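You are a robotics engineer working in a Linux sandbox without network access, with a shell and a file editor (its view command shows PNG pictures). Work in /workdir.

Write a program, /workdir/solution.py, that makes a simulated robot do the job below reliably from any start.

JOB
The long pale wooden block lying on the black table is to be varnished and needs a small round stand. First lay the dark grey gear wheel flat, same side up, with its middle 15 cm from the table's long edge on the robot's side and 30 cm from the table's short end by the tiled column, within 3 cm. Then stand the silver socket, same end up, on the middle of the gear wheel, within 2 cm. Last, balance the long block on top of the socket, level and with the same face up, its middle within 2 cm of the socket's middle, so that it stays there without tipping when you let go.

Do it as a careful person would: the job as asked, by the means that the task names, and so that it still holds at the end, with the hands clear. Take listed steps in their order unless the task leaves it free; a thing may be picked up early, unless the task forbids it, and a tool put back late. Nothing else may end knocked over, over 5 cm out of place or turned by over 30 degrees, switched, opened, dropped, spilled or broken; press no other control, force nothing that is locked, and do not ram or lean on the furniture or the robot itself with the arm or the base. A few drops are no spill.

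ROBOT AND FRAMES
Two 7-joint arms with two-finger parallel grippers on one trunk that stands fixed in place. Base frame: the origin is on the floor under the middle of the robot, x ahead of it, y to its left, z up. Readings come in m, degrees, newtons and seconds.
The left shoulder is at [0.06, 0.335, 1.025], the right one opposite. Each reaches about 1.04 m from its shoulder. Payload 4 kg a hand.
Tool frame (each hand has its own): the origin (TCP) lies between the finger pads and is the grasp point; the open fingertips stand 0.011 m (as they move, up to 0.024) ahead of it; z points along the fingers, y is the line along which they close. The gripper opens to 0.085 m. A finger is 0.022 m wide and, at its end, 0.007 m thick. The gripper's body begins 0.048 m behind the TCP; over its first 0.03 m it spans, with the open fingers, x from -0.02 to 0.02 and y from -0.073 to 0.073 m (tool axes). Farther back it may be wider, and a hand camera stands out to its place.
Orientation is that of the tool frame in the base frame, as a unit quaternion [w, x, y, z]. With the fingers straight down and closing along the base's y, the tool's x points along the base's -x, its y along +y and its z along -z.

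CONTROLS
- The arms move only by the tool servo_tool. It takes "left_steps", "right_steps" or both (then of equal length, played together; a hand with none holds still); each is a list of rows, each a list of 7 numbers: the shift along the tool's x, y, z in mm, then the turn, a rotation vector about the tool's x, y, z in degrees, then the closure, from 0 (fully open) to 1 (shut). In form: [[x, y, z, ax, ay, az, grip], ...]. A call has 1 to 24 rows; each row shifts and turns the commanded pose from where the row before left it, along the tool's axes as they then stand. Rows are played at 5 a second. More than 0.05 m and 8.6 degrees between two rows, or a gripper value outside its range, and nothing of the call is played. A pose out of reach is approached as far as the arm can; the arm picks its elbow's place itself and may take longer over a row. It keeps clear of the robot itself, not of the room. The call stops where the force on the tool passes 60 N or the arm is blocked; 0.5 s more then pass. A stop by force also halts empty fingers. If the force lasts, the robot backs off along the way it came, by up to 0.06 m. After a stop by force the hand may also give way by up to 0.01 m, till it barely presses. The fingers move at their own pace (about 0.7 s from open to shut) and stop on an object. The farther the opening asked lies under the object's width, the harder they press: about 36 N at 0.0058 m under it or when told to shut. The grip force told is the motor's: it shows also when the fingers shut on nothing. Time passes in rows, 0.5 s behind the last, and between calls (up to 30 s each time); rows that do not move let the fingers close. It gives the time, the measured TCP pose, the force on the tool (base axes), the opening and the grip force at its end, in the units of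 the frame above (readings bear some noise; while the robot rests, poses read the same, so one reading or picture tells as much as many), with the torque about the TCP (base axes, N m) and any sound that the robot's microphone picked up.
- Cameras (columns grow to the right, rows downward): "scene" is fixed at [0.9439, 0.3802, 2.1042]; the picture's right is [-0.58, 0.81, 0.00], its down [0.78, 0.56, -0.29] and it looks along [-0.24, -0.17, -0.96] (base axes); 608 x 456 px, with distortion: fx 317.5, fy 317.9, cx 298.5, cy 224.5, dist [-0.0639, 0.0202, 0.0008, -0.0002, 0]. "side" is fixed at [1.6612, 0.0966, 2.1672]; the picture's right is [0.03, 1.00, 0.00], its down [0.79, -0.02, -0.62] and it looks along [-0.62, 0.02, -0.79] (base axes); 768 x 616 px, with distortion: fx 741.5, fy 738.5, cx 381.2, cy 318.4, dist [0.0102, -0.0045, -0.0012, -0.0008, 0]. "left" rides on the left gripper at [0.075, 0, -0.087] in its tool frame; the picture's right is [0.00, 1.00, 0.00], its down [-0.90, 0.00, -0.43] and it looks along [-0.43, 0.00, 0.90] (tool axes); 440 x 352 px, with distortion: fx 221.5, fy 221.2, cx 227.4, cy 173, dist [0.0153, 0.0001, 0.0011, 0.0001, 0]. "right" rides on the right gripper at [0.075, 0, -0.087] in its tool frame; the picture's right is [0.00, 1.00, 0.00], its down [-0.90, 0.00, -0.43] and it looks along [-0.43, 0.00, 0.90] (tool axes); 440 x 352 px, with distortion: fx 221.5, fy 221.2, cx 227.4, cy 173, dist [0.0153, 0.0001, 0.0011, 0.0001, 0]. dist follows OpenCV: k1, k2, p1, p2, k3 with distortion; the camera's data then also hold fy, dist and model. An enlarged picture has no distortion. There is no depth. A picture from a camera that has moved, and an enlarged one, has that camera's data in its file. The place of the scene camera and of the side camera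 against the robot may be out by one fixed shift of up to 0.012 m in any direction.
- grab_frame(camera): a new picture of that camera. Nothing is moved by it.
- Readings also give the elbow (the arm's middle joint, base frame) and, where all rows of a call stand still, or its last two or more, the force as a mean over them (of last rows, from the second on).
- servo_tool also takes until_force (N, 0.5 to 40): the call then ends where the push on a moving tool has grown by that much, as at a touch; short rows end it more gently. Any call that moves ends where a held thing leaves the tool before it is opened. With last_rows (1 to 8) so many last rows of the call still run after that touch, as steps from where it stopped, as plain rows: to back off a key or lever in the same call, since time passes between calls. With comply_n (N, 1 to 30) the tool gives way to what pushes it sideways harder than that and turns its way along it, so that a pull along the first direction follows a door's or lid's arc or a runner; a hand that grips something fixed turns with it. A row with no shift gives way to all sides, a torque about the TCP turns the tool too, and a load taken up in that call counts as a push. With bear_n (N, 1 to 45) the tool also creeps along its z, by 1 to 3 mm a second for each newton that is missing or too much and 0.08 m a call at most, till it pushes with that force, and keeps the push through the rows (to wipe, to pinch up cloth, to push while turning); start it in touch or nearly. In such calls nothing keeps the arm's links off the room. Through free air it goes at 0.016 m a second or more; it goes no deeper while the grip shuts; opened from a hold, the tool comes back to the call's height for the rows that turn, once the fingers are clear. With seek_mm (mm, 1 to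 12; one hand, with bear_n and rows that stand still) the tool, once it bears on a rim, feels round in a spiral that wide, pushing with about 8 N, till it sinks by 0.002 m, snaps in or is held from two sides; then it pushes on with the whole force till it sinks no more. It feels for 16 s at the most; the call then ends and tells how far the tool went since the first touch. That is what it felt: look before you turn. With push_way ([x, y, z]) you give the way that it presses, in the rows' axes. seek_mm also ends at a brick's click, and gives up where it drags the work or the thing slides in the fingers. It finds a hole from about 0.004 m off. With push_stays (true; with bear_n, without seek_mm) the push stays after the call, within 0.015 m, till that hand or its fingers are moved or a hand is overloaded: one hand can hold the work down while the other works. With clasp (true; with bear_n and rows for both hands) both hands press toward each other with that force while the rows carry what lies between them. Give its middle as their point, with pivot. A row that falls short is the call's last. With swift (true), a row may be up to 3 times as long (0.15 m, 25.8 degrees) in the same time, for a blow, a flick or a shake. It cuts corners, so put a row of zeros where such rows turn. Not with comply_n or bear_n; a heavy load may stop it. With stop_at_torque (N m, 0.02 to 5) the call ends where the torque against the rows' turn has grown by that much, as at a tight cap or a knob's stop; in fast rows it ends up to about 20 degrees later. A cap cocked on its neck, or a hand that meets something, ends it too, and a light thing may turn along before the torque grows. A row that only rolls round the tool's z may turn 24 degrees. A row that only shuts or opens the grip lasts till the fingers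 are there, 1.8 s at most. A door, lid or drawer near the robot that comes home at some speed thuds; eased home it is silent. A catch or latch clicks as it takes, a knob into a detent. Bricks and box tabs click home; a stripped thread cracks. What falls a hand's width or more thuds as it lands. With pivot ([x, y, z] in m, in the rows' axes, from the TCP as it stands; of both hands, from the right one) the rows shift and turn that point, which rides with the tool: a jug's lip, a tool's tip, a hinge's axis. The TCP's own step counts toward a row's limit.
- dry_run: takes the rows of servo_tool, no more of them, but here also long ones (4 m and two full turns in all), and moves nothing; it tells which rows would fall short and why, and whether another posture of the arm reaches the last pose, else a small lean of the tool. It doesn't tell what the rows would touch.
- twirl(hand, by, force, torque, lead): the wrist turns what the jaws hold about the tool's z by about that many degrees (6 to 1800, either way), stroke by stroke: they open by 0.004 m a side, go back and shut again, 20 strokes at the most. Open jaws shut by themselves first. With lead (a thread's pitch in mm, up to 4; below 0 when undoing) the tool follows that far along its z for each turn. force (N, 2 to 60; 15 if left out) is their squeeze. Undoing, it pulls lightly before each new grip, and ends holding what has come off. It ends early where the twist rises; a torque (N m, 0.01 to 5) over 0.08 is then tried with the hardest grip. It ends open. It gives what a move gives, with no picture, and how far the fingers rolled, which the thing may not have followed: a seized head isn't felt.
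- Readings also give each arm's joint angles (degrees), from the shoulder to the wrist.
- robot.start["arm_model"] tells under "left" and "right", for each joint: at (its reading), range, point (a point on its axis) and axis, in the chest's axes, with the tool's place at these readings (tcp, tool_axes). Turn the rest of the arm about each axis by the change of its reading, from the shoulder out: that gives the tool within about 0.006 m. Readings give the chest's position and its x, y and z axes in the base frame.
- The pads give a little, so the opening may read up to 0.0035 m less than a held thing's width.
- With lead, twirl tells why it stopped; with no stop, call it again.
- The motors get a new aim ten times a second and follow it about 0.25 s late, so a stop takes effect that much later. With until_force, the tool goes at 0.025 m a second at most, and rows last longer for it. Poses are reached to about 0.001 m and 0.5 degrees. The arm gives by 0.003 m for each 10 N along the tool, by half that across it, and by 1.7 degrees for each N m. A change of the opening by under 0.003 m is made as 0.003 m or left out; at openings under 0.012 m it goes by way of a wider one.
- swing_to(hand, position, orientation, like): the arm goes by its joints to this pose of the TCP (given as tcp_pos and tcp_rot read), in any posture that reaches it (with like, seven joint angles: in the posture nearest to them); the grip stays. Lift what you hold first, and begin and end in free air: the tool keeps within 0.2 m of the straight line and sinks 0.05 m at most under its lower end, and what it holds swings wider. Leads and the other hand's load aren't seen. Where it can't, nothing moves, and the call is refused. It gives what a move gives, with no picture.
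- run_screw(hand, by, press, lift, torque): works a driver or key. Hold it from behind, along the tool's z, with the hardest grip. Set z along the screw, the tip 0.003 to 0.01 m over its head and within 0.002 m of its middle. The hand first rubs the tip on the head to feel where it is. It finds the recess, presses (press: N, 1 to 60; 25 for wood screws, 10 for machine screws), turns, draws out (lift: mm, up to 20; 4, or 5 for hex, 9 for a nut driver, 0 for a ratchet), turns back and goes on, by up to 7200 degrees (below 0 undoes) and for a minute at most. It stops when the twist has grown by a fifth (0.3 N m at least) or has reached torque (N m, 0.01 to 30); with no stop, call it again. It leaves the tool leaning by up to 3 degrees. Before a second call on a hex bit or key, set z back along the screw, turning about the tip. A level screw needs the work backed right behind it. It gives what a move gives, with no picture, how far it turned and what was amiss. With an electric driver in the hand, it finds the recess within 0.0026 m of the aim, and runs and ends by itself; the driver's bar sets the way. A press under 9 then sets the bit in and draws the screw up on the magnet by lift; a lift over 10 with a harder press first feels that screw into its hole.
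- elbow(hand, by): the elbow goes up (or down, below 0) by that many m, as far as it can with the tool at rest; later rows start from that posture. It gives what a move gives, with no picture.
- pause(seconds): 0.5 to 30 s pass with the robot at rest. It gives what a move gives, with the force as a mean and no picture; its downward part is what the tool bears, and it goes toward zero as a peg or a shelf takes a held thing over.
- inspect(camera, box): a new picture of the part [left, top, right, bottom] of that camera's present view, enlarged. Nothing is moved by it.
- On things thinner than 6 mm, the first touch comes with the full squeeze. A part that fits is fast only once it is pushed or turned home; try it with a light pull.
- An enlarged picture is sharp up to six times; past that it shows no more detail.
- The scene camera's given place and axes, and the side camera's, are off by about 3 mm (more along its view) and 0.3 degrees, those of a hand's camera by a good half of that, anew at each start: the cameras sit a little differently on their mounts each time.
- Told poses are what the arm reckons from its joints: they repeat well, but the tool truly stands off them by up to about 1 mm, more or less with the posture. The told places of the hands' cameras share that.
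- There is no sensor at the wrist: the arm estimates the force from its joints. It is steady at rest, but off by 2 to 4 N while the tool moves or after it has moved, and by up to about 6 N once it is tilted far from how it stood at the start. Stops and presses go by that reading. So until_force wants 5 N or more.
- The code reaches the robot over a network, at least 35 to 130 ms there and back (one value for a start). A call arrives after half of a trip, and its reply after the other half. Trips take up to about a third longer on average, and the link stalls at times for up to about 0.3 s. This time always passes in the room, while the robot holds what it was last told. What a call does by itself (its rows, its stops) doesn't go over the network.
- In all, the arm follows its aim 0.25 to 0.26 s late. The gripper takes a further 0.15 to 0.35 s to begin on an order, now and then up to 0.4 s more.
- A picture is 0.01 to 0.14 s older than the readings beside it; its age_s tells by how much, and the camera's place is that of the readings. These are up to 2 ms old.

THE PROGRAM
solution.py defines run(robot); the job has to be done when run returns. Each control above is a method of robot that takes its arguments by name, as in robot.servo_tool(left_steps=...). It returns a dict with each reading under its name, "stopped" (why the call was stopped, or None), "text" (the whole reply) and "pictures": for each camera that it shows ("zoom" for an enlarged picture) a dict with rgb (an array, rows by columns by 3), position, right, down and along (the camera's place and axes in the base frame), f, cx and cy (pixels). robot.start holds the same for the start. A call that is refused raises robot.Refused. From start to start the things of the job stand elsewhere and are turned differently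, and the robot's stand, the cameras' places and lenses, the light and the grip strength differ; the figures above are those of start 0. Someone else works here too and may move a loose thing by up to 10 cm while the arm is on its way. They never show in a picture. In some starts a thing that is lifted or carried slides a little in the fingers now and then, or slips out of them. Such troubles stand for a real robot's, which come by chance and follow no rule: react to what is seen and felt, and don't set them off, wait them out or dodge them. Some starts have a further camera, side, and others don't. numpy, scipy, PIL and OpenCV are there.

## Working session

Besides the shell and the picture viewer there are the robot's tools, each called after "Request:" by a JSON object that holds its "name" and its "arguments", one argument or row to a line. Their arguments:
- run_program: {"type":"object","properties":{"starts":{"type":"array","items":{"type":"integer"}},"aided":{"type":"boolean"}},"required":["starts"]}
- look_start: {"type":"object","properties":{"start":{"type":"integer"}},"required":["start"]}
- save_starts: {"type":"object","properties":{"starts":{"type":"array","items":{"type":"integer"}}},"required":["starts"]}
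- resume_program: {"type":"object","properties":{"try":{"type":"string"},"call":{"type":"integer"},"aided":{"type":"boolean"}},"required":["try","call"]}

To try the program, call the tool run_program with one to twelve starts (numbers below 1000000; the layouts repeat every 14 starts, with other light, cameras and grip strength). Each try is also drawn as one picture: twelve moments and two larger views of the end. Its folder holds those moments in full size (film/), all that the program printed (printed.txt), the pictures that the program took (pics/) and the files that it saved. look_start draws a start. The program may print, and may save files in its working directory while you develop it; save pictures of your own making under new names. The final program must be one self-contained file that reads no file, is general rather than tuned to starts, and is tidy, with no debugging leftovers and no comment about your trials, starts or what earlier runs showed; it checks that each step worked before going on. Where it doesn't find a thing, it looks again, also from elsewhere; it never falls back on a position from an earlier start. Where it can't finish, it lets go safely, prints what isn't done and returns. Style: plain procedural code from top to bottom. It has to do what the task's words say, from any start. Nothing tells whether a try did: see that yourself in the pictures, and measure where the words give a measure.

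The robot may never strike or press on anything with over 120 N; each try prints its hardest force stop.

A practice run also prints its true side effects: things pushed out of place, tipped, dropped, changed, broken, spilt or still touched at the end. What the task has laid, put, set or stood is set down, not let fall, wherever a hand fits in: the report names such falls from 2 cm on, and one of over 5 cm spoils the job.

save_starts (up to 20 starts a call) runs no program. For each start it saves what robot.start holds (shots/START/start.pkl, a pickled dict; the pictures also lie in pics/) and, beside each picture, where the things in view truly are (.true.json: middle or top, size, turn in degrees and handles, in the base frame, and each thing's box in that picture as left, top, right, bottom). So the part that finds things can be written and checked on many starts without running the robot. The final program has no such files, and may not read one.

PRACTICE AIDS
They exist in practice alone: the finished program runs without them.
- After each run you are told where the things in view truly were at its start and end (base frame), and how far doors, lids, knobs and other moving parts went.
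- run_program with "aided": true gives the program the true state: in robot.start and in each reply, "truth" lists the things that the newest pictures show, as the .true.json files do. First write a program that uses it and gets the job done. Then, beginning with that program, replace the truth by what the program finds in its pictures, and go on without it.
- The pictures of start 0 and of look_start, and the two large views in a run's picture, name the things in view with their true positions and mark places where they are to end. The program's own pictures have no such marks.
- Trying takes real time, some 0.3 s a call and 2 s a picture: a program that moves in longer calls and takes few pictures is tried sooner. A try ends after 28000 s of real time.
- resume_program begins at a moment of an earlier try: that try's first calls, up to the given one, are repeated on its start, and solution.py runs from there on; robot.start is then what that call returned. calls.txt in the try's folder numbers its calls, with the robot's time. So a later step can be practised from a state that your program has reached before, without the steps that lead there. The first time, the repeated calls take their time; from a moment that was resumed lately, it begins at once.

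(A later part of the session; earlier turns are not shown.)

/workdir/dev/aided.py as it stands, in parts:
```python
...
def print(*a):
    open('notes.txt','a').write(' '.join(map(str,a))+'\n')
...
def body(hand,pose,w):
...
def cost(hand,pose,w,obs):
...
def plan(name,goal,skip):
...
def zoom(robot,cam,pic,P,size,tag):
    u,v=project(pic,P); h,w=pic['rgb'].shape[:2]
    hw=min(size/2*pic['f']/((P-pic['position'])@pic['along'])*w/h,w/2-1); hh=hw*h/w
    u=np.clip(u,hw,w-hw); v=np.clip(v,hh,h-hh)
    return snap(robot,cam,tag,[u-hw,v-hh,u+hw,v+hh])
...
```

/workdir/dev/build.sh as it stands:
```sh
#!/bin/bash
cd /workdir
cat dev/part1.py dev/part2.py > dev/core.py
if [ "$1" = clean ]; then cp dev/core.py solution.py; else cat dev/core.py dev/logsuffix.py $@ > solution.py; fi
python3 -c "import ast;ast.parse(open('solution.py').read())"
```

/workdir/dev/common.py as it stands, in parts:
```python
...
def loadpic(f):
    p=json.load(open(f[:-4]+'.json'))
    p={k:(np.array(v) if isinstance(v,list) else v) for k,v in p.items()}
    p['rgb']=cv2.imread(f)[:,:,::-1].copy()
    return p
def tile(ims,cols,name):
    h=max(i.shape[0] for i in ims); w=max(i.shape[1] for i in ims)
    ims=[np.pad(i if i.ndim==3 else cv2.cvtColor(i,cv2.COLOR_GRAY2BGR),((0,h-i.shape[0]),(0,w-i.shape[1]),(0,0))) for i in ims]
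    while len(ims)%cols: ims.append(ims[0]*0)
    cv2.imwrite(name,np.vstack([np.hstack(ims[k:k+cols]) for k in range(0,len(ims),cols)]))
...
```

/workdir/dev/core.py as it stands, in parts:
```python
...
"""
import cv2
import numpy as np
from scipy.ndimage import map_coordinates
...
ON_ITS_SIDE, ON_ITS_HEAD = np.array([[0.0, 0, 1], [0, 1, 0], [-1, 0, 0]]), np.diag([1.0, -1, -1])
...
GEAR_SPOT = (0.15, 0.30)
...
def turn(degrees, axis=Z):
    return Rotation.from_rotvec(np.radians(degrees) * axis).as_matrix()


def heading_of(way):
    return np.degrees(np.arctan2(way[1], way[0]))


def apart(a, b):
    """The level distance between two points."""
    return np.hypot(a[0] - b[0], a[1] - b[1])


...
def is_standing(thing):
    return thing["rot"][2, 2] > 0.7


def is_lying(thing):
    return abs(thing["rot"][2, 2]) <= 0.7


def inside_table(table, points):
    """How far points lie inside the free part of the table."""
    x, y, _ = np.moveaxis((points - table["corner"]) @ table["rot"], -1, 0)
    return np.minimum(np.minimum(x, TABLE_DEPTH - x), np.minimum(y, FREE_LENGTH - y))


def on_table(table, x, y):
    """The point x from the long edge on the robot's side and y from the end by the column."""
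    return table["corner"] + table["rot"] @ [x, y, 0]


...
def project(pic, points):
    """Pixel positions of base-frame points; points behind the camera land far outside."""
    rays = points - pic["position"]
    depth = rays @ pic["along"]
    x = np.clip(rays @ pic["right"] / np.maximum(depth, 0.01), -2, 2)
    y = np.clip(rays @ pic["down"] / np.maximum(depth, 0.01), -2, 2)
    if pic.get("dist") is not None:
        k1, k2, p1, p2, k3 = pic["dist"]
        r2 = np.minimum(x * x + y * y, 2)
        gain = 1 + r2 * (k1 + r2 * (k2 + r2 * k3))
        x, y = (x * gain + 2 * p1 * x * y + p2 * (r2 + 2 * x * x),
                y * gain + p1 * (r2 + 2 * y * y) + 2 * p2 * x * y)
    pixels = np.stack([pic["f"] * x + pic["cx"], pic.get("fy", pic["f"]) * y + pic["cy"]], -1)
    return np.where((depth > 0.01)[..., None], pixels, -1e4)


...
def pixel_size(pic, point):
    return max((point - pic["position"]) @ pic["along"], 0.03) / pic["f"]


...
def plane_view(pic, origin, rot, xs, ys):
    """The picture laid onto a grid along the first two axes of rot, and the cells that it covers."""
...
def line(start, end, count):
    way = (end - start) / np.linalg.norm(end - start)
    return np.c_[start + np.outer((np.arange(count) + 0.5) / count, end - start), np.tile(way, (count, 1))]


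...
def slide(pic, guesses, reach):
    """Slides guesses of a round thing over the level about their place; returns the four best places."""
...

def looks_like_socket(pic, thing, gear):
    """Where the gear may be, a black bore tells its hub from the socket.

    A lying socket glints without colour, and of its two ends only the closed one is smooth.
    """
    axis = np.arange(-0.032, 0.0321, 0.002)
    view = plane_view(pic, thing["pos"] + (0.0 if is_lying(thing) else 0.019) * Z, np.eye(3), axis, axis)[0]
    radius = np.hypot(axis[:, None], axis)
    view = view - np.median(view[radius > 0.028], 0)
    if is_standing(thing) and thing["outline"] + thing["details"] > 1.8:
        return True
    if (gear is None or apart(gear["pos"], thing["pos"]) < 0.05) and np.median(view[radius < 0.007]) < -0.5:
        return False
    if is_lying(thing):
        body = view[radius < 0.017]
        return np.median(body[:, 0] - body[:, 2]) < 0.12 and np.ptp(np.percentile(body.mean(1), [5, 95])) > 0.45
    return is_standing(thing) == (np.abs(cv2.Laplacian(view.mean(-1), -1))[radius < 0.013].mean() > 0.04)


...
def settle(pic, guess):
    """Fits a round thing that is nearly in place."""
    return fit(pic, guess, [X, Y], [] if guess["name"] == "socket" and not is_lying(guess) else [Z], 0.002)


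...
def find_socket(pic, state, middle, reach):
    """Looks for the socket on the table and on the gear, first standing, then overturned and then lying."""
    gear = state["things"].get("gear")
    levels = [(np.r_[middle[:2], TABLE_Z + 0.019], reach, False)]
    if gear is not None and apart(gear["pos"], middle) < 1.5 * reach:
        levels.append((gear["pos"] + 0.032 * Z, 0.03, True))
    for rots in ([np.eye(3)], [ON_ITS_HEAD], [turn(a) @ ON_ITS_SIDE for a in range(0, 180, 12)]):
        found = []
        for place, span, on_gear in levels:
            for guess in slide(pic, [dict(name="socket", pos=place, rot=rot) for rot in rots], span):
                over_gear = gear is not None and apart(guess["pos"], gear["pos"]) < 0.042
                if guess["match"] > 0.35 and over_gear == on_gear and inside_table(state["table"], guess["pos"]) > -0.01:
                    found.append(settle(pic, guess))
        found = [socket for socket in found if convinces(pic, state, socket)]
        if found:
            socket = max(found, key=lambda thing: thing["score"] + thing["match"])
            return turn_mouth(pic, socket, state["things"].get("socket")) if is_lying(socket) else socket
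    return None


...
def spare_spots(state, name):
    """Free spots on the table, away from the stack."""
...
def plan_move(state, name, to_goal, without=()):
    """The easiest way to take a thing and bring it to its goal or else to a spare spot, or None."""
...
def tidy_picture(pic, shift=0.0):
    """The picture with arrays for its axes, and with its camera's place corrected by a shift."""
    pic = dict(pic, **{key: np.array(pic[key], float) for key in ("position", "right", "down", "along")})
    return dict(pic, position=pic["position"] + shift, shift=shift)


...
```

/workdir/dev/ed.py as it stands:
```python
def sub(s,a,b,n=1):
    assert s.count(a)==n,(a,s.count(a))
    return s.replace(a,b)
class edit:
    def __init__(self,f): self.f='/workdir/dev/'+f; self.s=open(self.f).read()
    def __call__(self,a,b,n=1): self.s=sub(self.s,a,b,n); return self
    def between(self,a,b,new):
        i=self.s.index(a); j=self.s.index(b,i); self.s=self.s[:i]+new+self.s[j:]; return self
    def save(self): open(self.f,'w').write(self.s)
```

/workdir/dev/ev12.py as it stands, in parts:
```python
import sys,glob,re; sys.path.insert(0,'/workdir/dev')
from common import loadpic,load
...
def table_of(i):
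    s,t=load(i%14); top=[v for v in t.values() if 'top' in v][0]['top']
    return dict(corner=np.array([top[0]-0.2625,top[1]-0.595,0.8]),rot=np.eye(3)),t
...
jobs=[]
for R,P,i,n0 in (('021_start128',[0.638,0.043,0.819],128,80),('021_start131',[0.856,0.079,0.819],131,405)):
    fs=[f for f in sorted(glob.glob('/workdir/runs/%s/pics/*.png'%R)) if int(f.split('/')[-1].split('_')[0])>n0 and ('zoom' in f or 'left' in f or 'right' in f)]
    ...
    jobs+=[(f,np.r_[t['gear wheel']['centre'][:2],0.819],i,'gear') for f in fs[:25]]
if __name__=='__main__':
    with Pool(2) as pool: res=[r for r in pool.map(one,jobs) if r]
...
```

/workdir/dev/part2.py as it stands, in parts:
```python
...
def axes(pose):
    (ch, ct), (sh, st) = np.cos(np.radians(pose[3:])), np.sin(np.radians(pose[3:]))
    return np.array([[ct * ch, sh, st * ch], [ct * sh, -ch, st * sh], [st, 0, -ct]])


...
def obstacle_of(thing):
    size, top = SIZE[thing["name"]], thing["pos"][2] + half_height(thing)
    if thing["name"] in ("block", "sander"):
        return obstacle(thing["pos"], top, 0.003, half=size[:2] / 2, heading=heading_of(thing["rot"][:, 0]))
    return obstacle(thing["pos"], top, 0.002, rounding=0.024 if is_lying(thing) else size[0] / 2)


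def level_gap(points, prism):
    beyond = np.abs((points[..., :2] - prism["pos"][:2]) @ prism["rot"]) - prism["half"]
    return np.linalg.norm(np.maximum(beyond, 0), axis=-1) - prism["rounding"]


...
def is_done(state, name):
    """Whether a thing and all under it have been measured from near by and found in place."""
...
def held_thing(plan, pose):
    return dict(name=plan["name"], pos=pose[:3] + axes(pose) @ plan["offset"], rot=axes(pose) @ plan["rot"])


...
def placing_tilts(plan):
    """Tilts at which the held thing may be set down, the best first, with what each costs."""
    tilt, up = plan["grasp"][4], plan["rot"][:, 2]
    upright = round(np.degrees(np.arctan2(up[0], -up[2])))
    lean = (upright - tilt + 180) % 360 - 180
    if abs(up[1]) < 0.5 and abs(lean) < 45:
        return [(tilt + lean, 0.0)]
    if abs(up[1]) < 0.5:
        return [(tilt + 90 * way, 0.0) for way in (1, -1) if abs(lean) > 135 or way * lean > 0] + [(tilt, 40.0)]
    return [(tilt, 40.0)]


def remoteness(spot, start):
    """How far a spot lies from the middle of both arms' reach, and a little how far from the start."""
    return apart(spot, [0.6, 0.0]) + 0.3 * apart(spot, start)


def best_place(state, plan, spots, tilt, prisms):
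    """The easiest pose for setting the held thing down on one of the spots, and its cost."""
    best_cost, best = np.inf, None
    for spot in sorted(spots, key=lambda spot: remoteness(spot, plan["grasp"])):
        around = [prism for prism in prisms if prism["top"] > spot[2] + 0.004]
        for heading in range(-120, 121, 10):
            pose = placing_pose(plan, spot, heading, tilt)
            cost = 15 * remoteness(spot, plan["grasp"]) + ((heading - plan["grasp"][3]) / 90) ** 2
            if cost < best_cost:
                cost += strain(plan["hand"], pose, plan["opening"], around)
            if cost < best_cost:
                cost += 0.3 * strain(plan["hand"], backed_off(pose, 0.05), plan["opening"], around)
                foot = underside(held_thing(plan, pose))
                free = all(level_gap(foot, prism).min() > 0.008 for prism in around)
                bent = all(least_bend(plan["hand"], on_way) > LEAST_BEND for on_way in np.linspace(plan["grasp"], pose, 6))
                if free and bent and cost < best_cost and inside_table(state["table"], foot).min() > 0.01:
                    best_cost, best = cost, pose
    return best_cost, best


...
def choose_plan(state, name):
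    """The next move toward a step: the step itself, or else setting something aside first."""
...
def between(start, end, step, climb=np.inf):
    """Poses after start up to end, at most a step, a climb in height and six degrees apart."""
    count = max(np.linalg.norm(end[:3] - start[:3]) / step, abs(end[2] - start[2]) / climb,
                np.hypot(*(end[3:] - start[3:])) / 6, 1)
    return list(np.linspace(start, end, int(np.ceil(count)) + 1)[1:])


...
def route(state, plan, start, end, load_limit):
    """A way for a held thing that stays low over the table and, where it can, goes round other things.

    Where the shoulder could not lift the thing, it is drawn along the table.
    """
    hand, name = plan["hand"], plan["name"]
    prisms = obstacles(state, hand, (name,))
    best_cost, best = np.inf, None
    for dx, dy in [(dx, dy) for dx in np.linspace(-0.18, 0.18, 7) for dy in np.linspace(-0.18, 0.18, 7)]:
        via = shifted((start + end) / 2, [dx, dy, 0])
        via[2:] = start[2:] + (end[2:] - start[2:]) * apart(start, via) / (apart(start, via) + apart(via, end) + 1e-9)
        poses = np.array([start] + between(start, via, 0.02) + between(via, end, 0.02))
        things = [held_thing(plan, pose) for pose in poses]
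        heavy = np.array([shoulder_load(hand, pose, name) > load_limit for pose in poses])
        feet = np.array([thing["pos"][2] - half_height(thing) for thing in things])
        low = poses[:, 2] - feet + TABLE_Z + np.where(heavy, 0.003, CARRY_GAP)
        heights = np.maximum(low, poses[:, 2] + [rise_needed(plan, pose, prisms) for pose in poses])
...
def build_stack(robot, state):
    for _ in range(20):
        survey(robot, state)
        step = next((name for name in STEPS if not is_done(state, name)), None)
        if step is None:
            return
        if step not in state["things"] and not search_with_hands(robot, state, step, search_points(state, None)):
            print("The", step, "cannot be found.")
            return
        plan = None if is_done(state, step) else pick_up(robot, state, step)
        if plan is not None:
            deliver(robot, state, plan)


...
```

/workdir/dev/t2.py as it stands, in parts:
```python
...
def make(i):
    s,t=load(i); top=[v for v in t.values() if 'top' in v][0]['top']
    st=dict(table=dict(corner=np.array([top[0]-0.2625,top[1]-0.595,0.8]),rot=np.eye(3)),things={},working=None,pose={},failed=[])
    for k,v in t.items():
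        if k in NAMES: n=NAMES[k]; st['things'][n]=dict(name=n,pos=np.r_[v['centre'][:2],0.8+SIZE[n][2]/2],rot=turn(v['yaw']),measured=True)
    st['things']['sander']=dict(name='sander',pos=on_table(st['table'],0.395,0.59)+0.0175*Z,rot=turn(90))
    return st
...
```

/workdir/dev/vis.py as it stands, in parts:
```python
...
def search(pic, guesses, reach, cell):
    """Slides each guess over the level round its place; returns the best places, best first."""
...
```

```bash
cd /workdir && python3 dev/chk.py 022 | cut -c1-700; for r in 128 141; do echo == $r; awk '$1>85' runs/022_start$r/notes.txt | grep "< pick_up() = plan\|find_socket(.*0.0300) = \|< set_down\|left the tool at\|out of reach\|< close_in() = F" | sed 's/ *- find_socket(.*0.0300) =/ saw/; s/hd 0.0 //; s/off=.*//; s/follow(\(\w*\),.*= /\1 /' | cut -c1-170 | head -48; done
```

```text
022_start128 right gear |51.1 SLIP|53.4 set_down!|55.7 REACH|right gear |75.0 SLIP|79.3 set_down!|right gear |98.7 SLIP|102.4 set_down!|125.2 close_in!|right gear |135.3 SLIP|139.3 set_down!|right gear |left socket |193.2 SLIP|199.3 REACH|left socket SPARE|right socket SPARE|right socket SPARE|right socket SPARE|right socket SPARE|right socket SPARE|left socket SPARE|406.6 set_down!|493.3 pick_up!|576.8 pick_up!|660.7 pick_up!|723.4 pick_up!|798.2 pick_up!|867.5 pick_up!|right socket SPARE|908.8 SLIP|914.3 set_down!
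022_start131 right gear |right socket |152.2 pick_up!|224.6 pick_up!|right socket SPARE|254.5 SLIP|259.7 set_down!|284.4 close_in!|left socket SPARE|right socket SPARE|right socket SPARE|397.0 close_in!|left socket SPARE|left socket SPARE|443.9 SLIP|448.3 set_down!|right socket SPARE|493.7 SLIP|499.3 set_down!|right socket |right block 
022_start135 44.2 close_in!|right gear |left socket |left socket SPARE|left socket |left block 
022_start136 right gear |right socket |right socket SPARE|left socket |right block 
022_start141 43.1 close_in!|right gear |right socket |left socket SPARE|left socket SPARE|259.0 pick_up!|313.2 pick_up!|right socket SPARE|left socket |left block 
== 128
  98.7 < pick_up() = plan(right gear goal=True open=0.085 grasp=[0.8864 -0.2351 0.8211 10. 30.] place=[0.6857 -0.1278 0.8211 -20. 30.] cost=9.1 
 102.4     - right stopped in row 11 (right hand): the held thing left the tool at [0.7536 -0.1653 0.826 -10. 30.1] w=0.0000 gf=20.3 F=[0.6, -1.1, 0.1] J=[29, 52, 19, 78,
 102.4   < set_down() = False  [0.5s]
 125.2   < close_in() = False  [0.1s]
 135.3 < pick_up() = plan(right gear goal=True open=0.085 grasp=[0.9049 -0.1581 0.8213 10. 40.] place=[0.6859 -0.128 0.8213 -30. 40.] cost=12.7 
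 139.3     - right stopped in row 12 (right hand): the held thing left the tool at [0.7122 -0.1315 0.8253 -25.7 40.2] w=0.0000 gf=20.2 F=[1.5, -0.4, 2.5] J=[53, 57, 40, 8
 139.3   < set_down() = False  [0.5s]
 167.1 < pick_up() = plan(right gear goal=True open=0.085 grasp=[0.7738 -0.1475 0.8198 20. 15.] place=[0.6854 -0.1274 0.8198 20. 15.] cost=3.1 
 171.5   < set_down() = True  [0.5s]
 185.7 saw socket([0.8022 0.0957 0.819] up [0. 0. 1.] match=0.88 outline=1.00 details=0.93)  [0.0s]
 193.2 < pick_up() = plan(left socket goal=True open=0.068 grasp=[0.799 0.0968 0.8306 -20. 25.] place=[0.682 -0.1259 0.8566 -30. 25.] cost=4.5 
 196.4 - left stopped in row 12 (left hand): the held thing left the tool at [0.7366 0.0593 0.9187 5.2 4.6] w=0.0000 gf=20.3 F=[1.2, 1.7, 1.5] J=[22, 72, -8, 5, 10, 99, -
 199.3 - left out of reach at [0.7294 0.0569 0.9182 7.3 3.3] w=0.0847 gf=0.1 F=[0.5, 1.1, -0.6] J=[22, 73, -7, 2, 8, 101, -30] psi=-41 lb=103 [0.0s]
 212.0 saw socket([0.6547 0.0509 0.819] up [0. 0. -1.] match=0.91 outline=1.00 details=0.00)  [0.0s]
 220.8 < pick_up() = plan(left socket goal=False open=0.068 grasp=[0.6538 0.0483 0.8305 -110. -20.] place=[0.8102 -0.0156 0.8218 -70. 70.] cost=18.3 
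 232.1   < set_down() = True  [0.5s]
 236.1 saw socket([0.8102 -0.0283 0.819] up [0.39 -0.92 0.] match=0.57 outline=0.79 details=0.36)  [0.1s]
 247.4 saw socket([0.8089 -0.0291 0.819] up [0.33 -0.94 0.] match=0.66 outline=0.80 details=0.00)  [0.1s]
 254.5 < pick_up() = plan(right socket goal=False open=0.068 grasp=[0.805 -0.0304 0.8305 19.4 30.] place=[0.76 0.0311 0.8305 30. 30.] cost=44.4 
 262.4   < set_down() = True  [0.5s]
 266.4 saw socket([0.7647 0.0343 0.819] up [0.51 -0.86 0.] match=0.67 outline=0.82 details=0.00)  [0.1s]
 276.2 saw socket([0.764 0.0339 0.819] up [0.5 -0.87 0.] match=0.70 outline=0.77 details=0.00)  [0.1s]
 283.4 < pick_up() = plan(right socket goal=False open=0.068 grasp=[0.761 0.0322 0.8306 30. 25.] place=[0.7606 0.0315 0.8306 30. 25.] cost=43.6 
 290.6   < set_down() = True  [0.5s]
 294.4 saw socket([0.7648 0.0332 0.819] up [0.51 -0.86 0.] match=0.72 outline=0.76 details=0.00)  [0.1s]
 304.2 saw socket([0.7648 0.0332 0.819] up [0.51 -0.86 0.] match=0.70 outline=0.76 details=0.00)  [0.1s]
 311.4 < pick_up() = plan(right socket goal=False open=0.068 grasp=[0.7619 0.0314 0.8306 30.7 25.] place=[0.7606 0.0315 0.8306 30. 25.] cost=43.6 
 319.1   < set_down() = True  [0.5s]
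 323.0 saw socket([0.7646 0.034 0.819] up [0.5 -0.87 0.] match=0.72 outline=0.79 details=0.00)  [0.1s]
 334.1 saw socket([0.7651 0.0342 0.819] up [0.5 -0.87 0.] match=0.70 outline=0.81 details=0.00)  [0.1s]
 341.2 < pick_up() = plan(right socket goal=False open=0.068 grasp=[0.7621 0.0325 0.8306 29.9 25.] place=[0.7606 0.0315 0.8306 30. 25.] cost=43.6 
 348.8   < set_down() = True  [0.4s]
 352.8 saw socket([0.7505 0.0259 0.819] up [0.5 -0.86 0.] match=0.62 outline=0.73 details=0.00)  [0.1s]
 362.7 saw socket([0.7561 0.0289 0.819] up [0.49 -0.87 0.] match=0.64 outline=0.74 details=0.00)  [0.1s]
 369.9 < pick_up() = plan(right socket goal=False open=0.068 grasp=[0.7531 0.0273 0.8306 29.2 25.] place=[0.7109 0.0305 0.8306 40. 25.] cost=43.7 
 378.1   < set_down() = True  [0.5s]
 382.1 saw socket([0.7239 0.0406 0.819] up [0.66 -0.75 0.] match=0.66 outline=0.91 details=0.00)  [0.1s]
 392.8 saw socket([0.7209 0.0386 0.819] up [0.65 -0.76 0.] match=0.72 outline=0.80 details=0.00)  [0.2s]
 400.4 < pick_up() = plan(left socket goal=False open=0.068 grasp=[0.7195 0.0402 0.8302 -49.7 15.] place=[0.7117 0.0338 0.8302 -30. 15.] cost=42.5 
 406.6   < set_down() = False  [0.5s]
 420.7 saw socket([0.7235 0.028 0.819] up [0.52 0.86 0.] match=0.69 outline=0.78 details=0.00)  [0.1s]
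 431.1 saw socket([0.724 0.0244 0.819] up [-0.84 0.54 0.] match=0.66 outline=0.90 details=0.71)  [0.2s]
 444.6 saw socket([0.719 0.0254 0.819] up [0.83 -0.55 0.] match=0.50 outline=0.71 details=0.43)  [0.1s]
 457.6 saw socket([0.7187 0.0221 0.819] up [-0.51 -0.86 0.] match=0.67 outline=0.80 details=0.00)  [0.1s]
 464.2 saw socket([0.7235 0.0268 0.819] up [0.85 -0.53 0.] match=0.69 outline=0.86 details=0.00)  [0.1s]
 470.6 saw socket([0.7187 0.0229 0.819] up [-0.52 -0.85 0.] match=0.66 outline=0.75 details=0.00)  [0.1s]
 477.5 saw socket([0.7227 0.0268 0.819] up [-0.86 0.52 0.] match=0.71 outline=0.86 details=0.00)  [0.1s]
 493.3 saw socket([0.7207 0.0247 0.819] up [0.82 -0.58 0.] match=0.49 outline=0.82 details=0.30)  [0.1s]
== 141
  90.6 < pick_up() = plan(right socket goal=True open=0.068 grasp=[0.6184 -0.2192 0.8281 50. 0.] place=[0.6351 -0.1251 0.8541 30. 0.] cost=2.8 
 123.0 saw socket([0.7088 -0.0085 0.819] up [0.97 -0.23 0.] match=0.57 outline=0.74 details=0.00)  [0.1s]
 129.2 saw socket([0.7064 -0.0115 0.819] up [0.34 0.94 0.] match=0.63 outline=0.80 details=0.00)  [0.1s]
 135.3 saw socket([0.7093 -0.0085 0.819] up [0.98 -0.21 0.] match=0.58 outline=0.75 details=0.00)  [0.1s]
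 141.4 saw socket([0.7077 -0.0127 0.819] up [0.94 -0.34 0.] match=0.61 outline=0.80 details=0.00)  [0.1s]
 148.4 < pick_up() = plan(left socket goal=False open=0.068 grasp=[0.7057 -0.012 0.8302 -19.9 15.] place=[0.7105 0.0363 0.8302 -20. 15.] cost=42.6 
 155.8   < set_down() = True  [0.5s]
 159.6 saw socket([0.7119 0.0393 0.819] up [0.36 0.93 0.] match=0.67 outline=0.81 details=0.00)  [0.1s]
 169.8 saw socket([0.7124 0.0363 0.819] up [0.94 -0.33 0.] match=0.56 outline=0.86 details=0.00)  [0.1s]
 175.8 saw socket([0.7121 0.0394 0.819] up [0.36 0.93 0.] match=0.61 outline=0.76 details=0.00)  [0.1s]
 182.0 saw socket([0.7156 0.0421 0.819] up [0.97 -0.25 0.] match=0.59 outline=0.80 details=0.00)  [0.1s]
 188.0 saw socket([0.713 0.0383 0.819] up [0.94 -0.35 0.] match=0.67 outline=0.81 details=0.00)  [0.1s]
 195.0 < pick_up() = plan(left socket goal=False open=0.068 grasp=[0.7111 0.039 0.8302 -20.3 15.] place=[0.7105 0.0363 0.8302 -20. 15.] cost=42.3 
 202.4   < set_down() = True  [0.5s]
 206.3 saw socket([0.7129 0.0393 0.819] up [0.35 0.94 0.] match=0.66 outline=0.83 details=0.00)  [0.1s]
 216.3 saw socket([0.7168 0.0435 0.819] up [0.96 -0.27 0.] match=0.60 outline=0.78 details=0.00)  [0.1s]
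 222.3 saw socket([0.7127 0.0398 0.819] up [0.35 0.94 0.] match=0.63 outline=0.76 details=0.00)  [0.1s]
 228.4 saw socket([0.7136 0.0354 0.819] up [0.95 -0.31 0.] match=0.55 outline=0.89 details=0.00)  [0.1s]
 234.5 saw socket([0.7129 0.0393 0.819] up [0.35 0.94 0.] match=0.61 outline=0.74 details=0.00)  [0.1s]
 240.8 saw socket([0.7165 0.0434 0.819] up [0.97 -0.26 0.] match=0.59 outline=0.76 details=0.00)  [0.1s]
 246.8 saw socket([0.7129 0.0396 0.819] up [0.36 0.93 0.] match=0.63 outline=0.74 details=0.00)  [0.1s]
 252.9 saw socket([0.7165 0.043 0.819] up [0.97 -0.24 0.] match=0.58 outline=0.79 details=0.00)  [0.1s]
 259.0 saw socket([0.7128 0.0394 0.819] up [0.35 0.94 0.] match=0.63 outline=0.69 details=0.00)  [0.1s]
 269.5 saw socket([0.7134 0.0357 0.819] up [0.94 -0.35 0.] match=0.59 outline=0.86 details=0.00)  [0.1s]
 275.7 saw socket([0.7128 0.0393 0.819] up [0.36 0.93 0.] match=0.66 outline=0.80 details=0.00)  [0.1s]
 282.8 saw socket([0.7165 0.0429 0.819] up [0.97 -0.25 0.] match=0.59 outline=0.77 details=0.00)  [0.1s]
 288.8 saw socket([0.7133 0.0399 0.819] up [0.36 0.93 0.] match=0.64 outline=0.79 details=0.00)  [0.1s]
 295.2 saw socket([0.7162 0.0424 0.819] up [0.97 -0.23 0.] match=0.56 outline=0.79 details=0.00)  [0.1s]
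 301.0 saw socket([0.713 0.0395 0.819] up [0.35 0.94 0.] match=0.64 outline=0.80 details=0.00)  [0.1s]
 307.2 saw socket([0.7165 0.0431 0.819] up [0.97 -0.26 0.] match=0.59 outline=0.79 details=0.00)  [0.1s]
 313.2 saw socket([0.7149 0.0386 0.819] up [0.93 -0.37 0.] match=0.64 outline=0.80 details=0.00)  [0.1s]
 322.7 saw socket([0.7127 0.0398 0.819] up [-0.35 -0.94 0.] match=0.63 outline=0.71 details=0.00)  [0.1s]
 333.9 saw socket([0.7139 0.0338 0.819] up [0.93 -0.36 0.] match=0.62 outline=0.87 details=0.00)  [0.1s]
 345.4 saw socket([0.7129 0.0396 0.819] up [-0.35 -0.94 0.] match=0.67 outline=0.73 details=0.00)  [0.1s]
 356.6 saw socket([0.7144 0.0352 0.819] up [-0.94 0.34 0.] match=0.63 outline=0.93 details=0.00)  [0.1s]
 370.1 saw socket([0.7125 0.0351 0.819] up [-0.93 0.37 0.] match=0.60 outline=0.71 details=0.98)  [0.1s]
 377.4 < pick_up() = plan(right socket goal=False open=0.068 grasp=[0.7099 0.0361 0.8305 158.3 -20.] place=[0.7597 0.0849 0.8218 80. 70.] cost=22.4 
 397.3   < set_down() = True  [0.6s]
 401.1 saw socket([0.7614 0.0986 0.819] up [0. 0. 1.] match=0.81 outline=1.00 details=0.93)  [0.0s]
 412.6 saw socket([0.7605 0.0973 0.819] up [0. 0. 1.] match=0.72 outline=0.94 details=0.92)  [0.0s]
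 419.8 < pick_up() = plan(left socket goal=True open=0.068 grasp=[0.7586 0.0981 0.8302 -20. 15.] place=[0.6335 -0.1237 0.8562 -40. 15.] cost=3.6 
 434.7   < set_down() = True  [0.5s]
 438.6 saw socket([0.6333 -0.1246 0.845] up [0. 0. 1.] match=0.64 outline=0.96 details=0.90)  [0.0s]
 458.4 < pick_up() = plan(left block goal=True open=0.085 grasp=[0.6239 0.1903 0.8374 -91.6 15.] place=[0.6325 -0.1239 0.9014 -40. 15.] cost=6.4 
 469.0 saw socket([0.6348 -0.1236 0.845] up [0. 0. 1.] match=0.87 outline=0.99 details=0.99)  [0.0s]
 476.6   < set_down() = True  [0.5s]
```

```bash
cd /workdir && cat > dev/ev13.py <<'E'
import sys,glob,re,pickle; sys.path.insert(0,'/workdir/dev')
from common import loadpic,load,tile
from core import *
# hand-camera zooms in which a lying socket was reported
def samples():
    out=[]
    for R in sorted(glob.glob('/workdir/runs/02[12]_*')+glob.glob('/workdir/runs/019_*')):
        if R.endswith('021_start128'): continue
        zooms=sorted(glob.glob(R+'/pics/*zoom.png')); k=-1
        for l in open(R+'/notes.txt'):
            if re.search(r'\(call \d+ inspect',l): k+=1
            m=re.search(r'find_socket\(.*0\.(0300|1700)\) = socket\(\[(.*?)\] hd \S+ up \[(.*?)\]',l)
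            if m:
                pos=np.array(m.group(2).split(),float); up=np.array(m.group(3).split(),float)
                if abs(up[2])<0.5 and pos[1]<0.4: out.append((zooms[k],pos,up,int(R.split('start')[1]),float(l[:6])))
    return out
def streaks(pic,thing):
    axis=np.arange(-0.013,0.0131,0.001)
    way=thing['rot'][:,2]; eye=pic['position']-thing['pos']; eye-=way*(eye@way); eye/=np.linalg.norm(eye)
    rot=np.c_[way,np.cross(eye,way),eye]
    v=plane_view(pic,thing['pos']+0.017*eye,rot,axis,axis)[0].mean(-1)
    a,b=np.abs(np.diff(v,axis=0)),np.abs(np.diff(v,axis=1))
    return np.log(np.median(b)/np.median(a)),np.log(b.mean()/a.mean())
if __name__=='__main__':
    S=samples(); print(len(S)); ims=[]
    for f,pos,up,i,t in S[::max(1,len(S)//48)][:48]:
        p=tidy_picture(loadpic(f)); uv=project(p,pos); h=int(0.04/pixel_size(p,pos))
        im=cv2.getRectSubPix(p['rgb'][...,::-1].copy(),(2*h,2*h),tuple(map(float,uv))); im=cv2.resize(im,(170,170)); im=np.clip(im*1.5,0,255).astype(np.uint8)
        th=dict(name='socket',pos=pos,rot=turn(heading_of(up))@ON_ITS_SIDE)
        e=(project(p,pos+0.035*up)-uv)/h*85+85; cv2.line(im,(85,85),tuple(map(int,e)),(0,0,255),1)
        cv2.putText(im,'%d %d %.1f %.1f'%(i,t,*streaks(p,th)),(2,12),0,0.45,(0,255,255)); ims.append(im)
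    tile(ims,8,'/workdir/dev/out/lying.png')
E
python3 dev/ev13.py
```

```text
184
```

View /workdir/dev/out/lying.png

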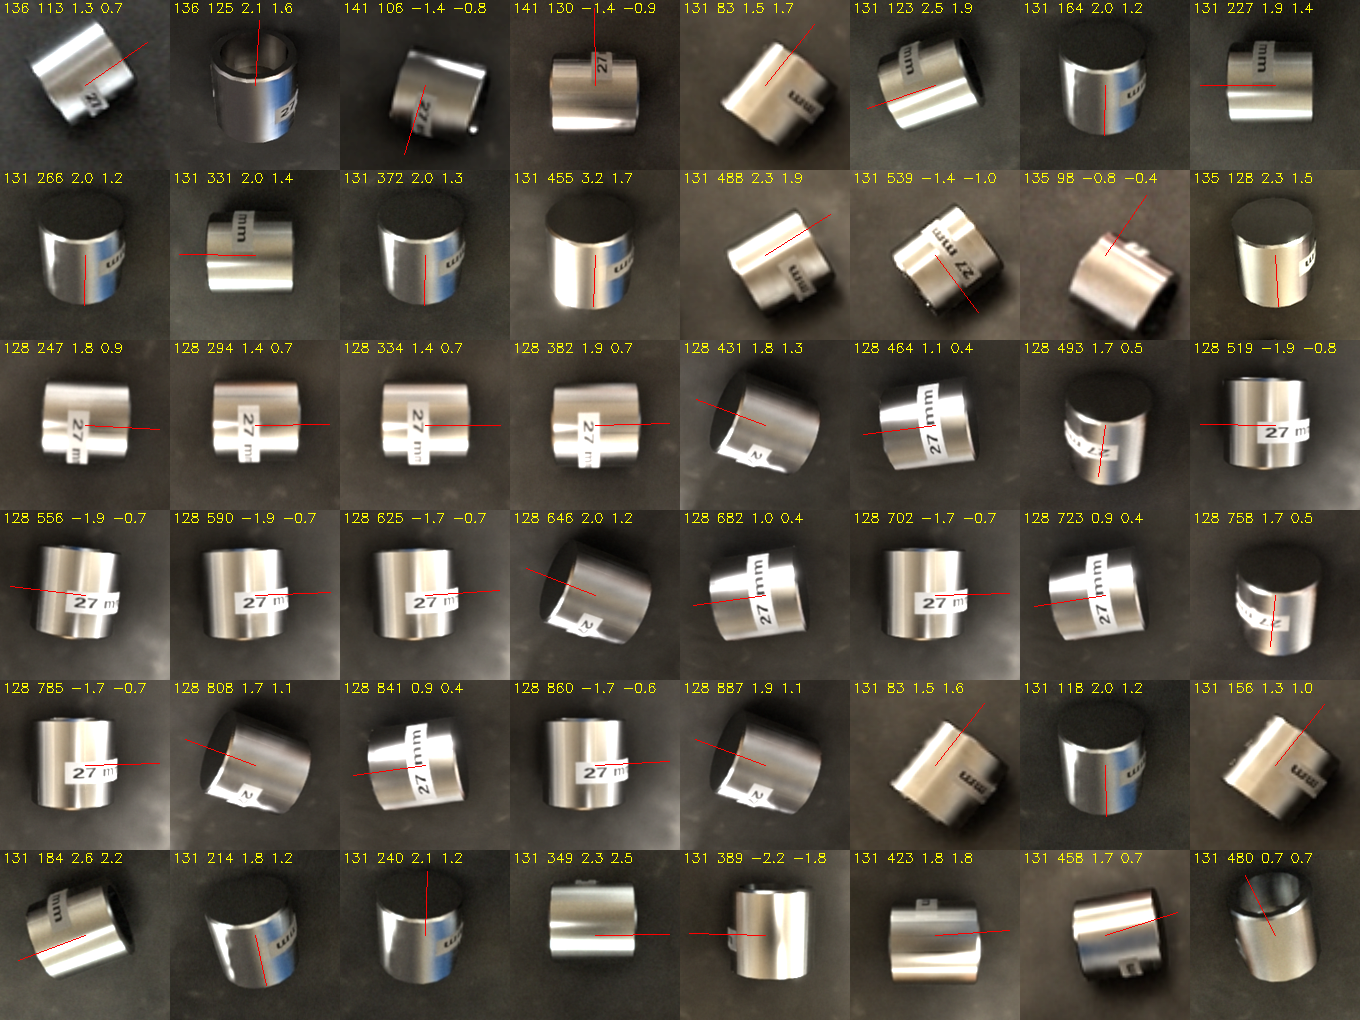

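```bash
cd /workdir/dev && cat > /tmp/e.py <<'E'
import sys; sys.path.insert(0,'/workdir/dev')
from ed import *
e=edit('part1.py')
e('''def looks_like_socket(''','''def glints_lengthwise(pic, socket):
    """Whether bright and dark streaks run along a lying socket's axis, as they do on a polished cylinder."""
    way, axis = socket["rot"][:, 2], np.arange(-0.013, 0.0131, 0.001)
    across = np.cross(pic["position"] - socket["pos"], way)
    across /= np.linalg.norm(across)
    view = plane_view(pic, socket["pos"] + 0.017 * np.cross(way, across), np.c_[way, across], axis, axis)[0].mean(-1)
    lengthwise, crosswise = [np.median(np.abs(np.diff(view, axis=k))) for k in (0, 1)]
    return crosswise > max(1.5 * lengthwise, 0.01)


def looks_like_socket(''')
e('''        return np.median(body[:, 0] - body[:, 2]) < 0.12 and np.ptp(np.percentile(body.mean(1), [5, 95])) > 0.45
''','''        return np.median(body[:, 0] - body[:, 2]) < 0.12 and glints_lengthwise(pic, thing)
''')
e.between('    for rots in ([np.eye(3)], [ON_ITS_HEAD]','        found = [socket for','''    lying = [[turn(a + b) @ ON_ITS_SIDE for b in range(0, 90, 10)] for a in (0, 90)]
    for groups in ([[np.eye(3)]], [[ON_ITS_HEAD]], lying):
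        found = []
        for (place, span, on_gear), rots in product(levels, groups):
            for guess in slide(pic, [dict(name="socket", pos=place, rot=rot) for rot in rots], span):
                over_gear = gear is not None and apart(guess["pos"], gear["pos"]) < 0.042
                if guess["match"] > 0.35 and over_gear == on_gear and inside_table(state["table"], guess["pos"]) > -0.01:
                    found.append(settle(pic, guess))
''')
e('import cv2\n','from itertools import product\n\nimport cv2\n')
e.save()
e=edit('part2.py')
e('''    """The easiest pose for setting the held thing down on one of the spots, and its cost."""
''','''    """The easiest pose for setting the held thing down on one of the spots, and its cost.

    A socket that stays lying is best left with its mouth toward the robot, from where it can be stood up.
    """
''')
e('''            cost = 15 * remoteness(spot, plan["grasp"]) + ((heading - plan["grasp"][3]) / 90) ** 2
''','''            cost = 15 * remoteness(spot, plan["grasp"]) + ((heading - plan["grasp"][3]) / 90) ** 2
            mouth = axes(pose) @ plan["rot"][:, 2]
            cost += 10 * (np.hypot(mouth[0], mouth[1]) + mouth[0])
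''')
e('for dx, dy in [(dx, dy) for dx in np.linspace(-0.18, 0.18, 7) for dy in np.linspace(-0.18, 0.18, 7)]:','for dx, dy in product(np.linspace(-0.18, 0.18, 7), repeat=2):')
e('for _ in range(20):\n        survey','for _ in range(24):\n        survey')
e.save()
E
python3 /tmp/e.py && ./build.sh && cat > ev14.py <<'E'
from ev13 import *
from ev12 import table_of
from collections import Counter
S=samples(); C=Counter()
for f,pos,up,i,t in S:
    p=tidy_picture(loadpic(f)); th=dict(name='socket',pos=pos,rot=turn(heading_of(up))@ON_ITS_SIDE)
    good=streaks(p,th)[0]>0
    q=find_socket(p,dict(table=table_of(i)[0],things={}),pos,0.03)
    r='none' if q is None else 'standing' if not is_lying(q) else 'same' if abs(q['rot'][:,2]@up)>0.9 else 'turned' if abs(q['rot'][:,2]@up)<0.4 else 'other'
    C[bool(good),bool(p['position'][2]>1.5),r]+=1
print(sorted(C.items()))
E
python3 ev14.py; cat > t5.py <<'E'
from t2 import *
rng=np.random.default_rng(0)
from collections import Counter
C=Counter()
for i in range(28):
    st=make(i%14); st['things']['gear']['pos']=on_table(st['table'],*GEAR_SPOT)+0.013*Z
    while True:
        pos=on_table(st['table'],rng.uniform(0.08,0.42),rng.uniform(0.15,0.55))+0.019*Z
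        if all(level_gap(pos,obstacle_of(t))>0.03 for n,t in st['things'].items() if n!='socket'): break
    st['things']['socket']=dict(name='socket',pos=pos,rot=ON_ITS_HEAD if i%4==0 else turn(rng.uniform(0,360))@ON_ITS_SIDE,measured=True)
    seq=[]
    for k in range(6):
        p=choose_plan(st,'socket')
        if p is None: seq.append('None'); break
        t=dict(held_thing(p,p['place']),measured=True); st['things'][p['name']]=t
        seq.append('%s %s(%d)'%(p['name'][0],'goal' if p['to_goal'] else 'up' if is_standing(t) else 'lie%d'%heading_of(t['rot'][:,2]) if is_lying(t) else 'head',p['cost']))
        if is_done(st,'socket'): break
    print(i,pos.round(2),seq)
E
timeout 500 python3 t5.py
```

```text
[((False, False, 'turned'), 37), ((False, True, 'turned'), 7), ((True, False, 'same'), 113), ((True, False, 'standing'), 1), ((True, True, 'none'), 2), ((True, True, 'same'), 23), ((True, True, 'standing'), 1)]
0 [ 0.83 -0.17  0.82] ['s lie170(25)', 's up(35)', 's goal(4)']
1 [ 0.58 -0.27  0.82] ['s lie-160(46)', 's up(40)', 's goal(10)']
2 [ 0.93 -0.04  0.82] ['s up(39)', 's goal(3)']
3 [0.8  0.09 0.82] ['s lie-140(50)', 's up(27)', 's goal(5)']
4 [0.67 0.02 0.82] ['s lie0(42)', 's lie160(50)', 's up(38)', 's goal(3)']
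5 [ 0.8  -0.11  0.82] ['s up(22)', 's goal(3)']
6 [ 0.57 -0.18  0.82] ['s lie-170(44)', 's lie180(43)', 's up(40)', 's goal(2)']
7 [ 0.79 -0.03  0.82] ['s up(41)', 's goal(8)']
8 [0.8  0.03 0.82] ['s lie-170(21)', 's lie-180(43)', 's lie-180(43)', 's lie-180(43)', 's lie-180(43)', 's lie-180(43)']
9 [ 0.85 -0.07  0.82] ['s lie120(56)', 's up(21)', 's goal(10)']
10 [ 0.81 -0.07  0.82] ['s up(18)', 's goal(3)']
11 [ 0.88 -0.14  0.82] ['s up(36)', 's goal(2)']
12 [0.62 0.16 0.82] ['s lie-130(33)', 's lie-160(48)', 's lie-169(44)', 's lie-180(43)', 's lie-180(43)', 's lie-180(43)']
13 [ 0.92 -0.24  0.82] ['s lie-180(53)', 's lie-170(45)', 's up(25)', 's goal(5)']
14 [0.64 0.05 0.82] ['s up(17)', 's goal(7)']
15 [ 0.84 -0.19  0.82] ['s lie80(58)', 's up(21)', 's goal(4)']
16 [ 0.75 -0.2   0.82] ['s lie80(30)', 's up(24)', 's goal(6)']
17 [ 0.65 -0.05  0.82] ['s up(17)', 's goal(6)']
18 [ 0.84 -0.25  0.82] ['s lie80(59)', 's up(26)', 's goal(8)']
19 [ 0.74 -0.19  0.82] ['s lie-170(44)', 's up(23)', 's goal(6)']
20 [ 0.88 -0.05  0.82] ['s lie-170(18)', 's lie-180(43)', 's lie-180(43)', 's lie-180(43)', 's lie-180(43)', 's lie-180(43)']
21 [ 0.89 -0.08  0.82] ['s up(24)', 's goal(2)']
22 [0.78 0.17 0.82] ['s lie-119(52)', 's up(15)', 's goal(3)']
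23 [0.77 0.07 0.82] ['s lie-160(55)', 's up(20)', 's goal(2)']
24 [0.74 0.03 0.82] ['s lie160(21)', 's up(38)', 's goal(8)']
25 [0.6  0.01 0.82] ['s up(20)', 's goal(2)']
26 [ 0.84 -0.07  0.82] ['s lie-110(60)', 's lie-170(48)', 's lie-170(42)', 's lie-170(42)', 's lie-170(42)', 's lie-170(42)']
27 [ 0.92 -0.    0.82] ['s up(31)', 's goal(3)']
```

```bash
cd /workdir/dev && cat > /tmp/e.py <<'E'
import sys; sys.path.insert(0,'/workdir/dev')
from ed import *
e=edit('part2.py')
e('''    A socket that stays lying is best left with its mouth toward the robot, from where it can be stood up.
''','''    A socket that stays lying is best left with its mouth to the side and a little back, to be stood up from there.
''')
e('''            cost += 10 * (np.hypot(mouth[0], mouth[1]) + mouth[0])
''','''            cost += 15 * abs(mouth[0] + 0.4 * np.hypot(mouth[0], mouth[1]))
''')
e.between('''    if abs(up[1]) < 0.5 and abs(lean) < 45:''','def remoteness','''    if abs(up[1]) < 0.5 and abs(lean) < 45:
        return [(tilt + lean, 0.0)]
    quarter_turns = [way for way in (1, -1) if abs(up[1]) < 0.5 and (abs(lean) > 135 or way * lean > 0)]
    return [(tilt + 90 * way, 0.0) for way in quarter_turns] + [(tilt, 60.0)]


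''')
e.save()
E
python3 /tmp/e.py && ./build.sh && timeout 550 python3 t5.py; python3 t2.py > out/t2_now2.txt; diff <(cut -d' ' -f1-23 out/t2_now.txt) <(cut -d' ' -f1-23 out/t2_now2.txt) | grep '>'
```

```text
0 [ 0.83 -0.17  0.82] ['s lie110(25)', 's up(19)', 's goal(4)']
1 [ 0.58 -0.27  0.82] ['s lie-110(65)', 's up(34)', 's goal(10)']
2 [ 0.93 -0.04  0.82] ['s up(39)', 's goal(3)']
3 [0.8  0.09 0.82] ['s lie-110(66)', 's up(26)', 's goal(3)']
4 [0.67 0.02 0.82] ['s lie90(39)', 's up(25)', 's goal(6)']
5 [ 0.8  -0.11  0.82] ['s up(22)', 's goal(3)']
6 [ 0.57 -0.18  0.82] ['s lie-110(65)', 's lie-110(64)', 's lie-110(64)', 's lie-110(64)', 's lie-110(64)', 's lie-110(64)']
7 [ 0.79 -0.03  0.82] ['s up(41)', 's goal(8)']
8 [0.8  0.03 0.82] ['s lie110(22)', 's up(18)', 's goal(10)']
9 [ 0.85 -0.07  0.82] ['s lie110(72)', 's lie110(66)', 's lie110(66)', 's lie110(66)', 's lie110(66)', 's lie110(66)']
10 [ 0.81 -0.07  0.82] ['s up(18)', 's goal(3)']
11 [ 0.88 -0.14  0.82] ['s up(36)', 's goal(2)']
12 [0.62 0.16 0.82] ['s lie-110(30)', 's lie-110(65)', 's lie-110(65)', 's lie-110(65)', 's lie-110(65)', 's lie-110(65)']
13 [ 0.92 -0.24  0.82] ['s lie-120(75)', 's up(23)', 's goal(3)']
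14 [0.64 0.05 0.82] ['s up(17)', 's goal(7)']
15 [ 0.84 -0.19  0.82] ['s lie-110(74)', 's lie-110(65)', 's up(34)', 's goal(10)']
16 [ 0.75 -0.2   0.82] ['s lie80(27)', 's up(24)', 's goal(6)']
17 [ 0.65 -0.05  0.82] ['s up(17)', 's goal(6)']
18 [ 0.84 -0.25  0.82] ['s lie90(75)', 's up(23)', 's goal(8)']
19 [ 0.74 -0.19  0.82] ['s lie-110(66)', 's up(36)', 's goal(10)']
20 [ 0.88 -0.05  0.82] ['s lie-150(25)', 's lie-110(65)', 's lie-110(64)', 's lie-110(64)', 's lie-110(64)', 's lie-110(64)']
21 [ 0.89 -0.08  0.82] ['s up(24)', 's goal(2)']
22 [0.78 0.17 0.82] ['s lie-110(66)', 's up(15)', 's goal(3)']
23 [0.77 0.07 0.82] ['s lie-110(74)', 's up(16)', 's goal(2)']
24 [0.74 0.03 0.82] ['s lie110(22)', 's up(18)', 's goal(8)']
25 [0.6  0.01 0.82] ['s up(20)', 's goal(2)']
26 [ 0.84 -0.07  0.82] ['s lie-110(75)', 's lie-110(66)', 's lie-110(65)', 's lie-110(65)', 's lie-110(65)', 's lie-110(65)']
27 [ 0.92 -0.    0.82] ['s up(31)', 's goal(3)']
```

```bash
cd /workdir/dev && cat > t6.py <<'E'
from t2 import *
for i in (6,9,12):
    st=make(i); st['things']['gear']['pos']=on_table(st['table'],*GEAR_SPOT)+0.013*Z
    st['things']['socket']=dict(name='socket',pos=np.array([0.8,0,0.819]),rot=ON_ITS_SIDE,measured=True)
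    spots=sorted(spare_spots(st,'socket'),key=lambda s:remoteness(s,[0.7,0]))
    print(i,'gear',st['things']['gear']['pos'],'block',st['things']['block']['pos'])
    for s in spots[:6]:
        row=[]
        for h in (-150,-120,-90,-60,0,60,90,120,150,180):
            st['things']['socket']=dict(name='socket',pos=s+0.019*Z,rot=turn(h)@ON_ITS_SIDE,measured=True)
            p=plan_move(st,'socket',False); row.append('  -' if p is None or p['cost']>60 else '%s%2d'%(p['hand'][0],p['cost']))
        print(s[:2].round(2),' '.join(row))
E
timeout 570 python3 t6.py
```

```text
6 gear [ 0.634 -0.08   0.813] block [0.646 0.212 0.825]
[0.76 0.02] l23 l52 r40   -   -   - l27 l22   - r31
[ 0.76 -0.04] l36 r21 r26   -   -   - l29 l31 r25 l37
[0.76 0.08] l19 l36 r27   -   -   - l25 l21   -   -
[ 0.76 -0.1 ] r46 r23 r24   -   -   - l29 r28 r22 r39
[0.81 0.02] l27 l48   -   -   -   - l32 l28   - l32
[ 0.81 -0.04] l29   -   -   -   -   - l31 l28 r23 l29
9 gear [ 0.684 -0.08   0.813] block [0.736 0.237 0.825]
[0.61 0.08] l19 l17 l16 r17 l34 l16 l18 l21 r18 r21
[0.61 0.14] l20 l17 l16 l16 l21 l16 l17 l20 r21 r21
[0.81 0.02] l26 l50   -   -   -   -   -   -   - l28
[ 0.81 -0.04] l31   -   -   -   -   -   - r44 r24 l31
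[0.61 0.2 ] l21 l18 l16 l16 l17 l15 l17 l20 l36 r20
[ 0.81 -0.1 ] r40 r25   -   -   -   - l33 l28 r28 l33
12 gear [0.585 0.07  0.813] block [0.701 0.207 0.825]
[ 0.62 -0.07]   -   -   -   -   - l26 r20 r24 r27 r47
[ 0.67 -0.07]   -   -   -   -   - l33 r27 r22 r25 r45
[ 0.72 -0.01] l22 l39   -   -   - l48 l30 l34 r24 r32
[ 0.57 -0.07]   -   -   -   - r35 r17 r20 r26 r29 r46
[ 0.72 -0.07] l43   -   -   -   -   - l35 r25 r23 r44
[ 0.52 -0.07]   -   -   -   - l25 r20 r21 r25 r30 r46
```

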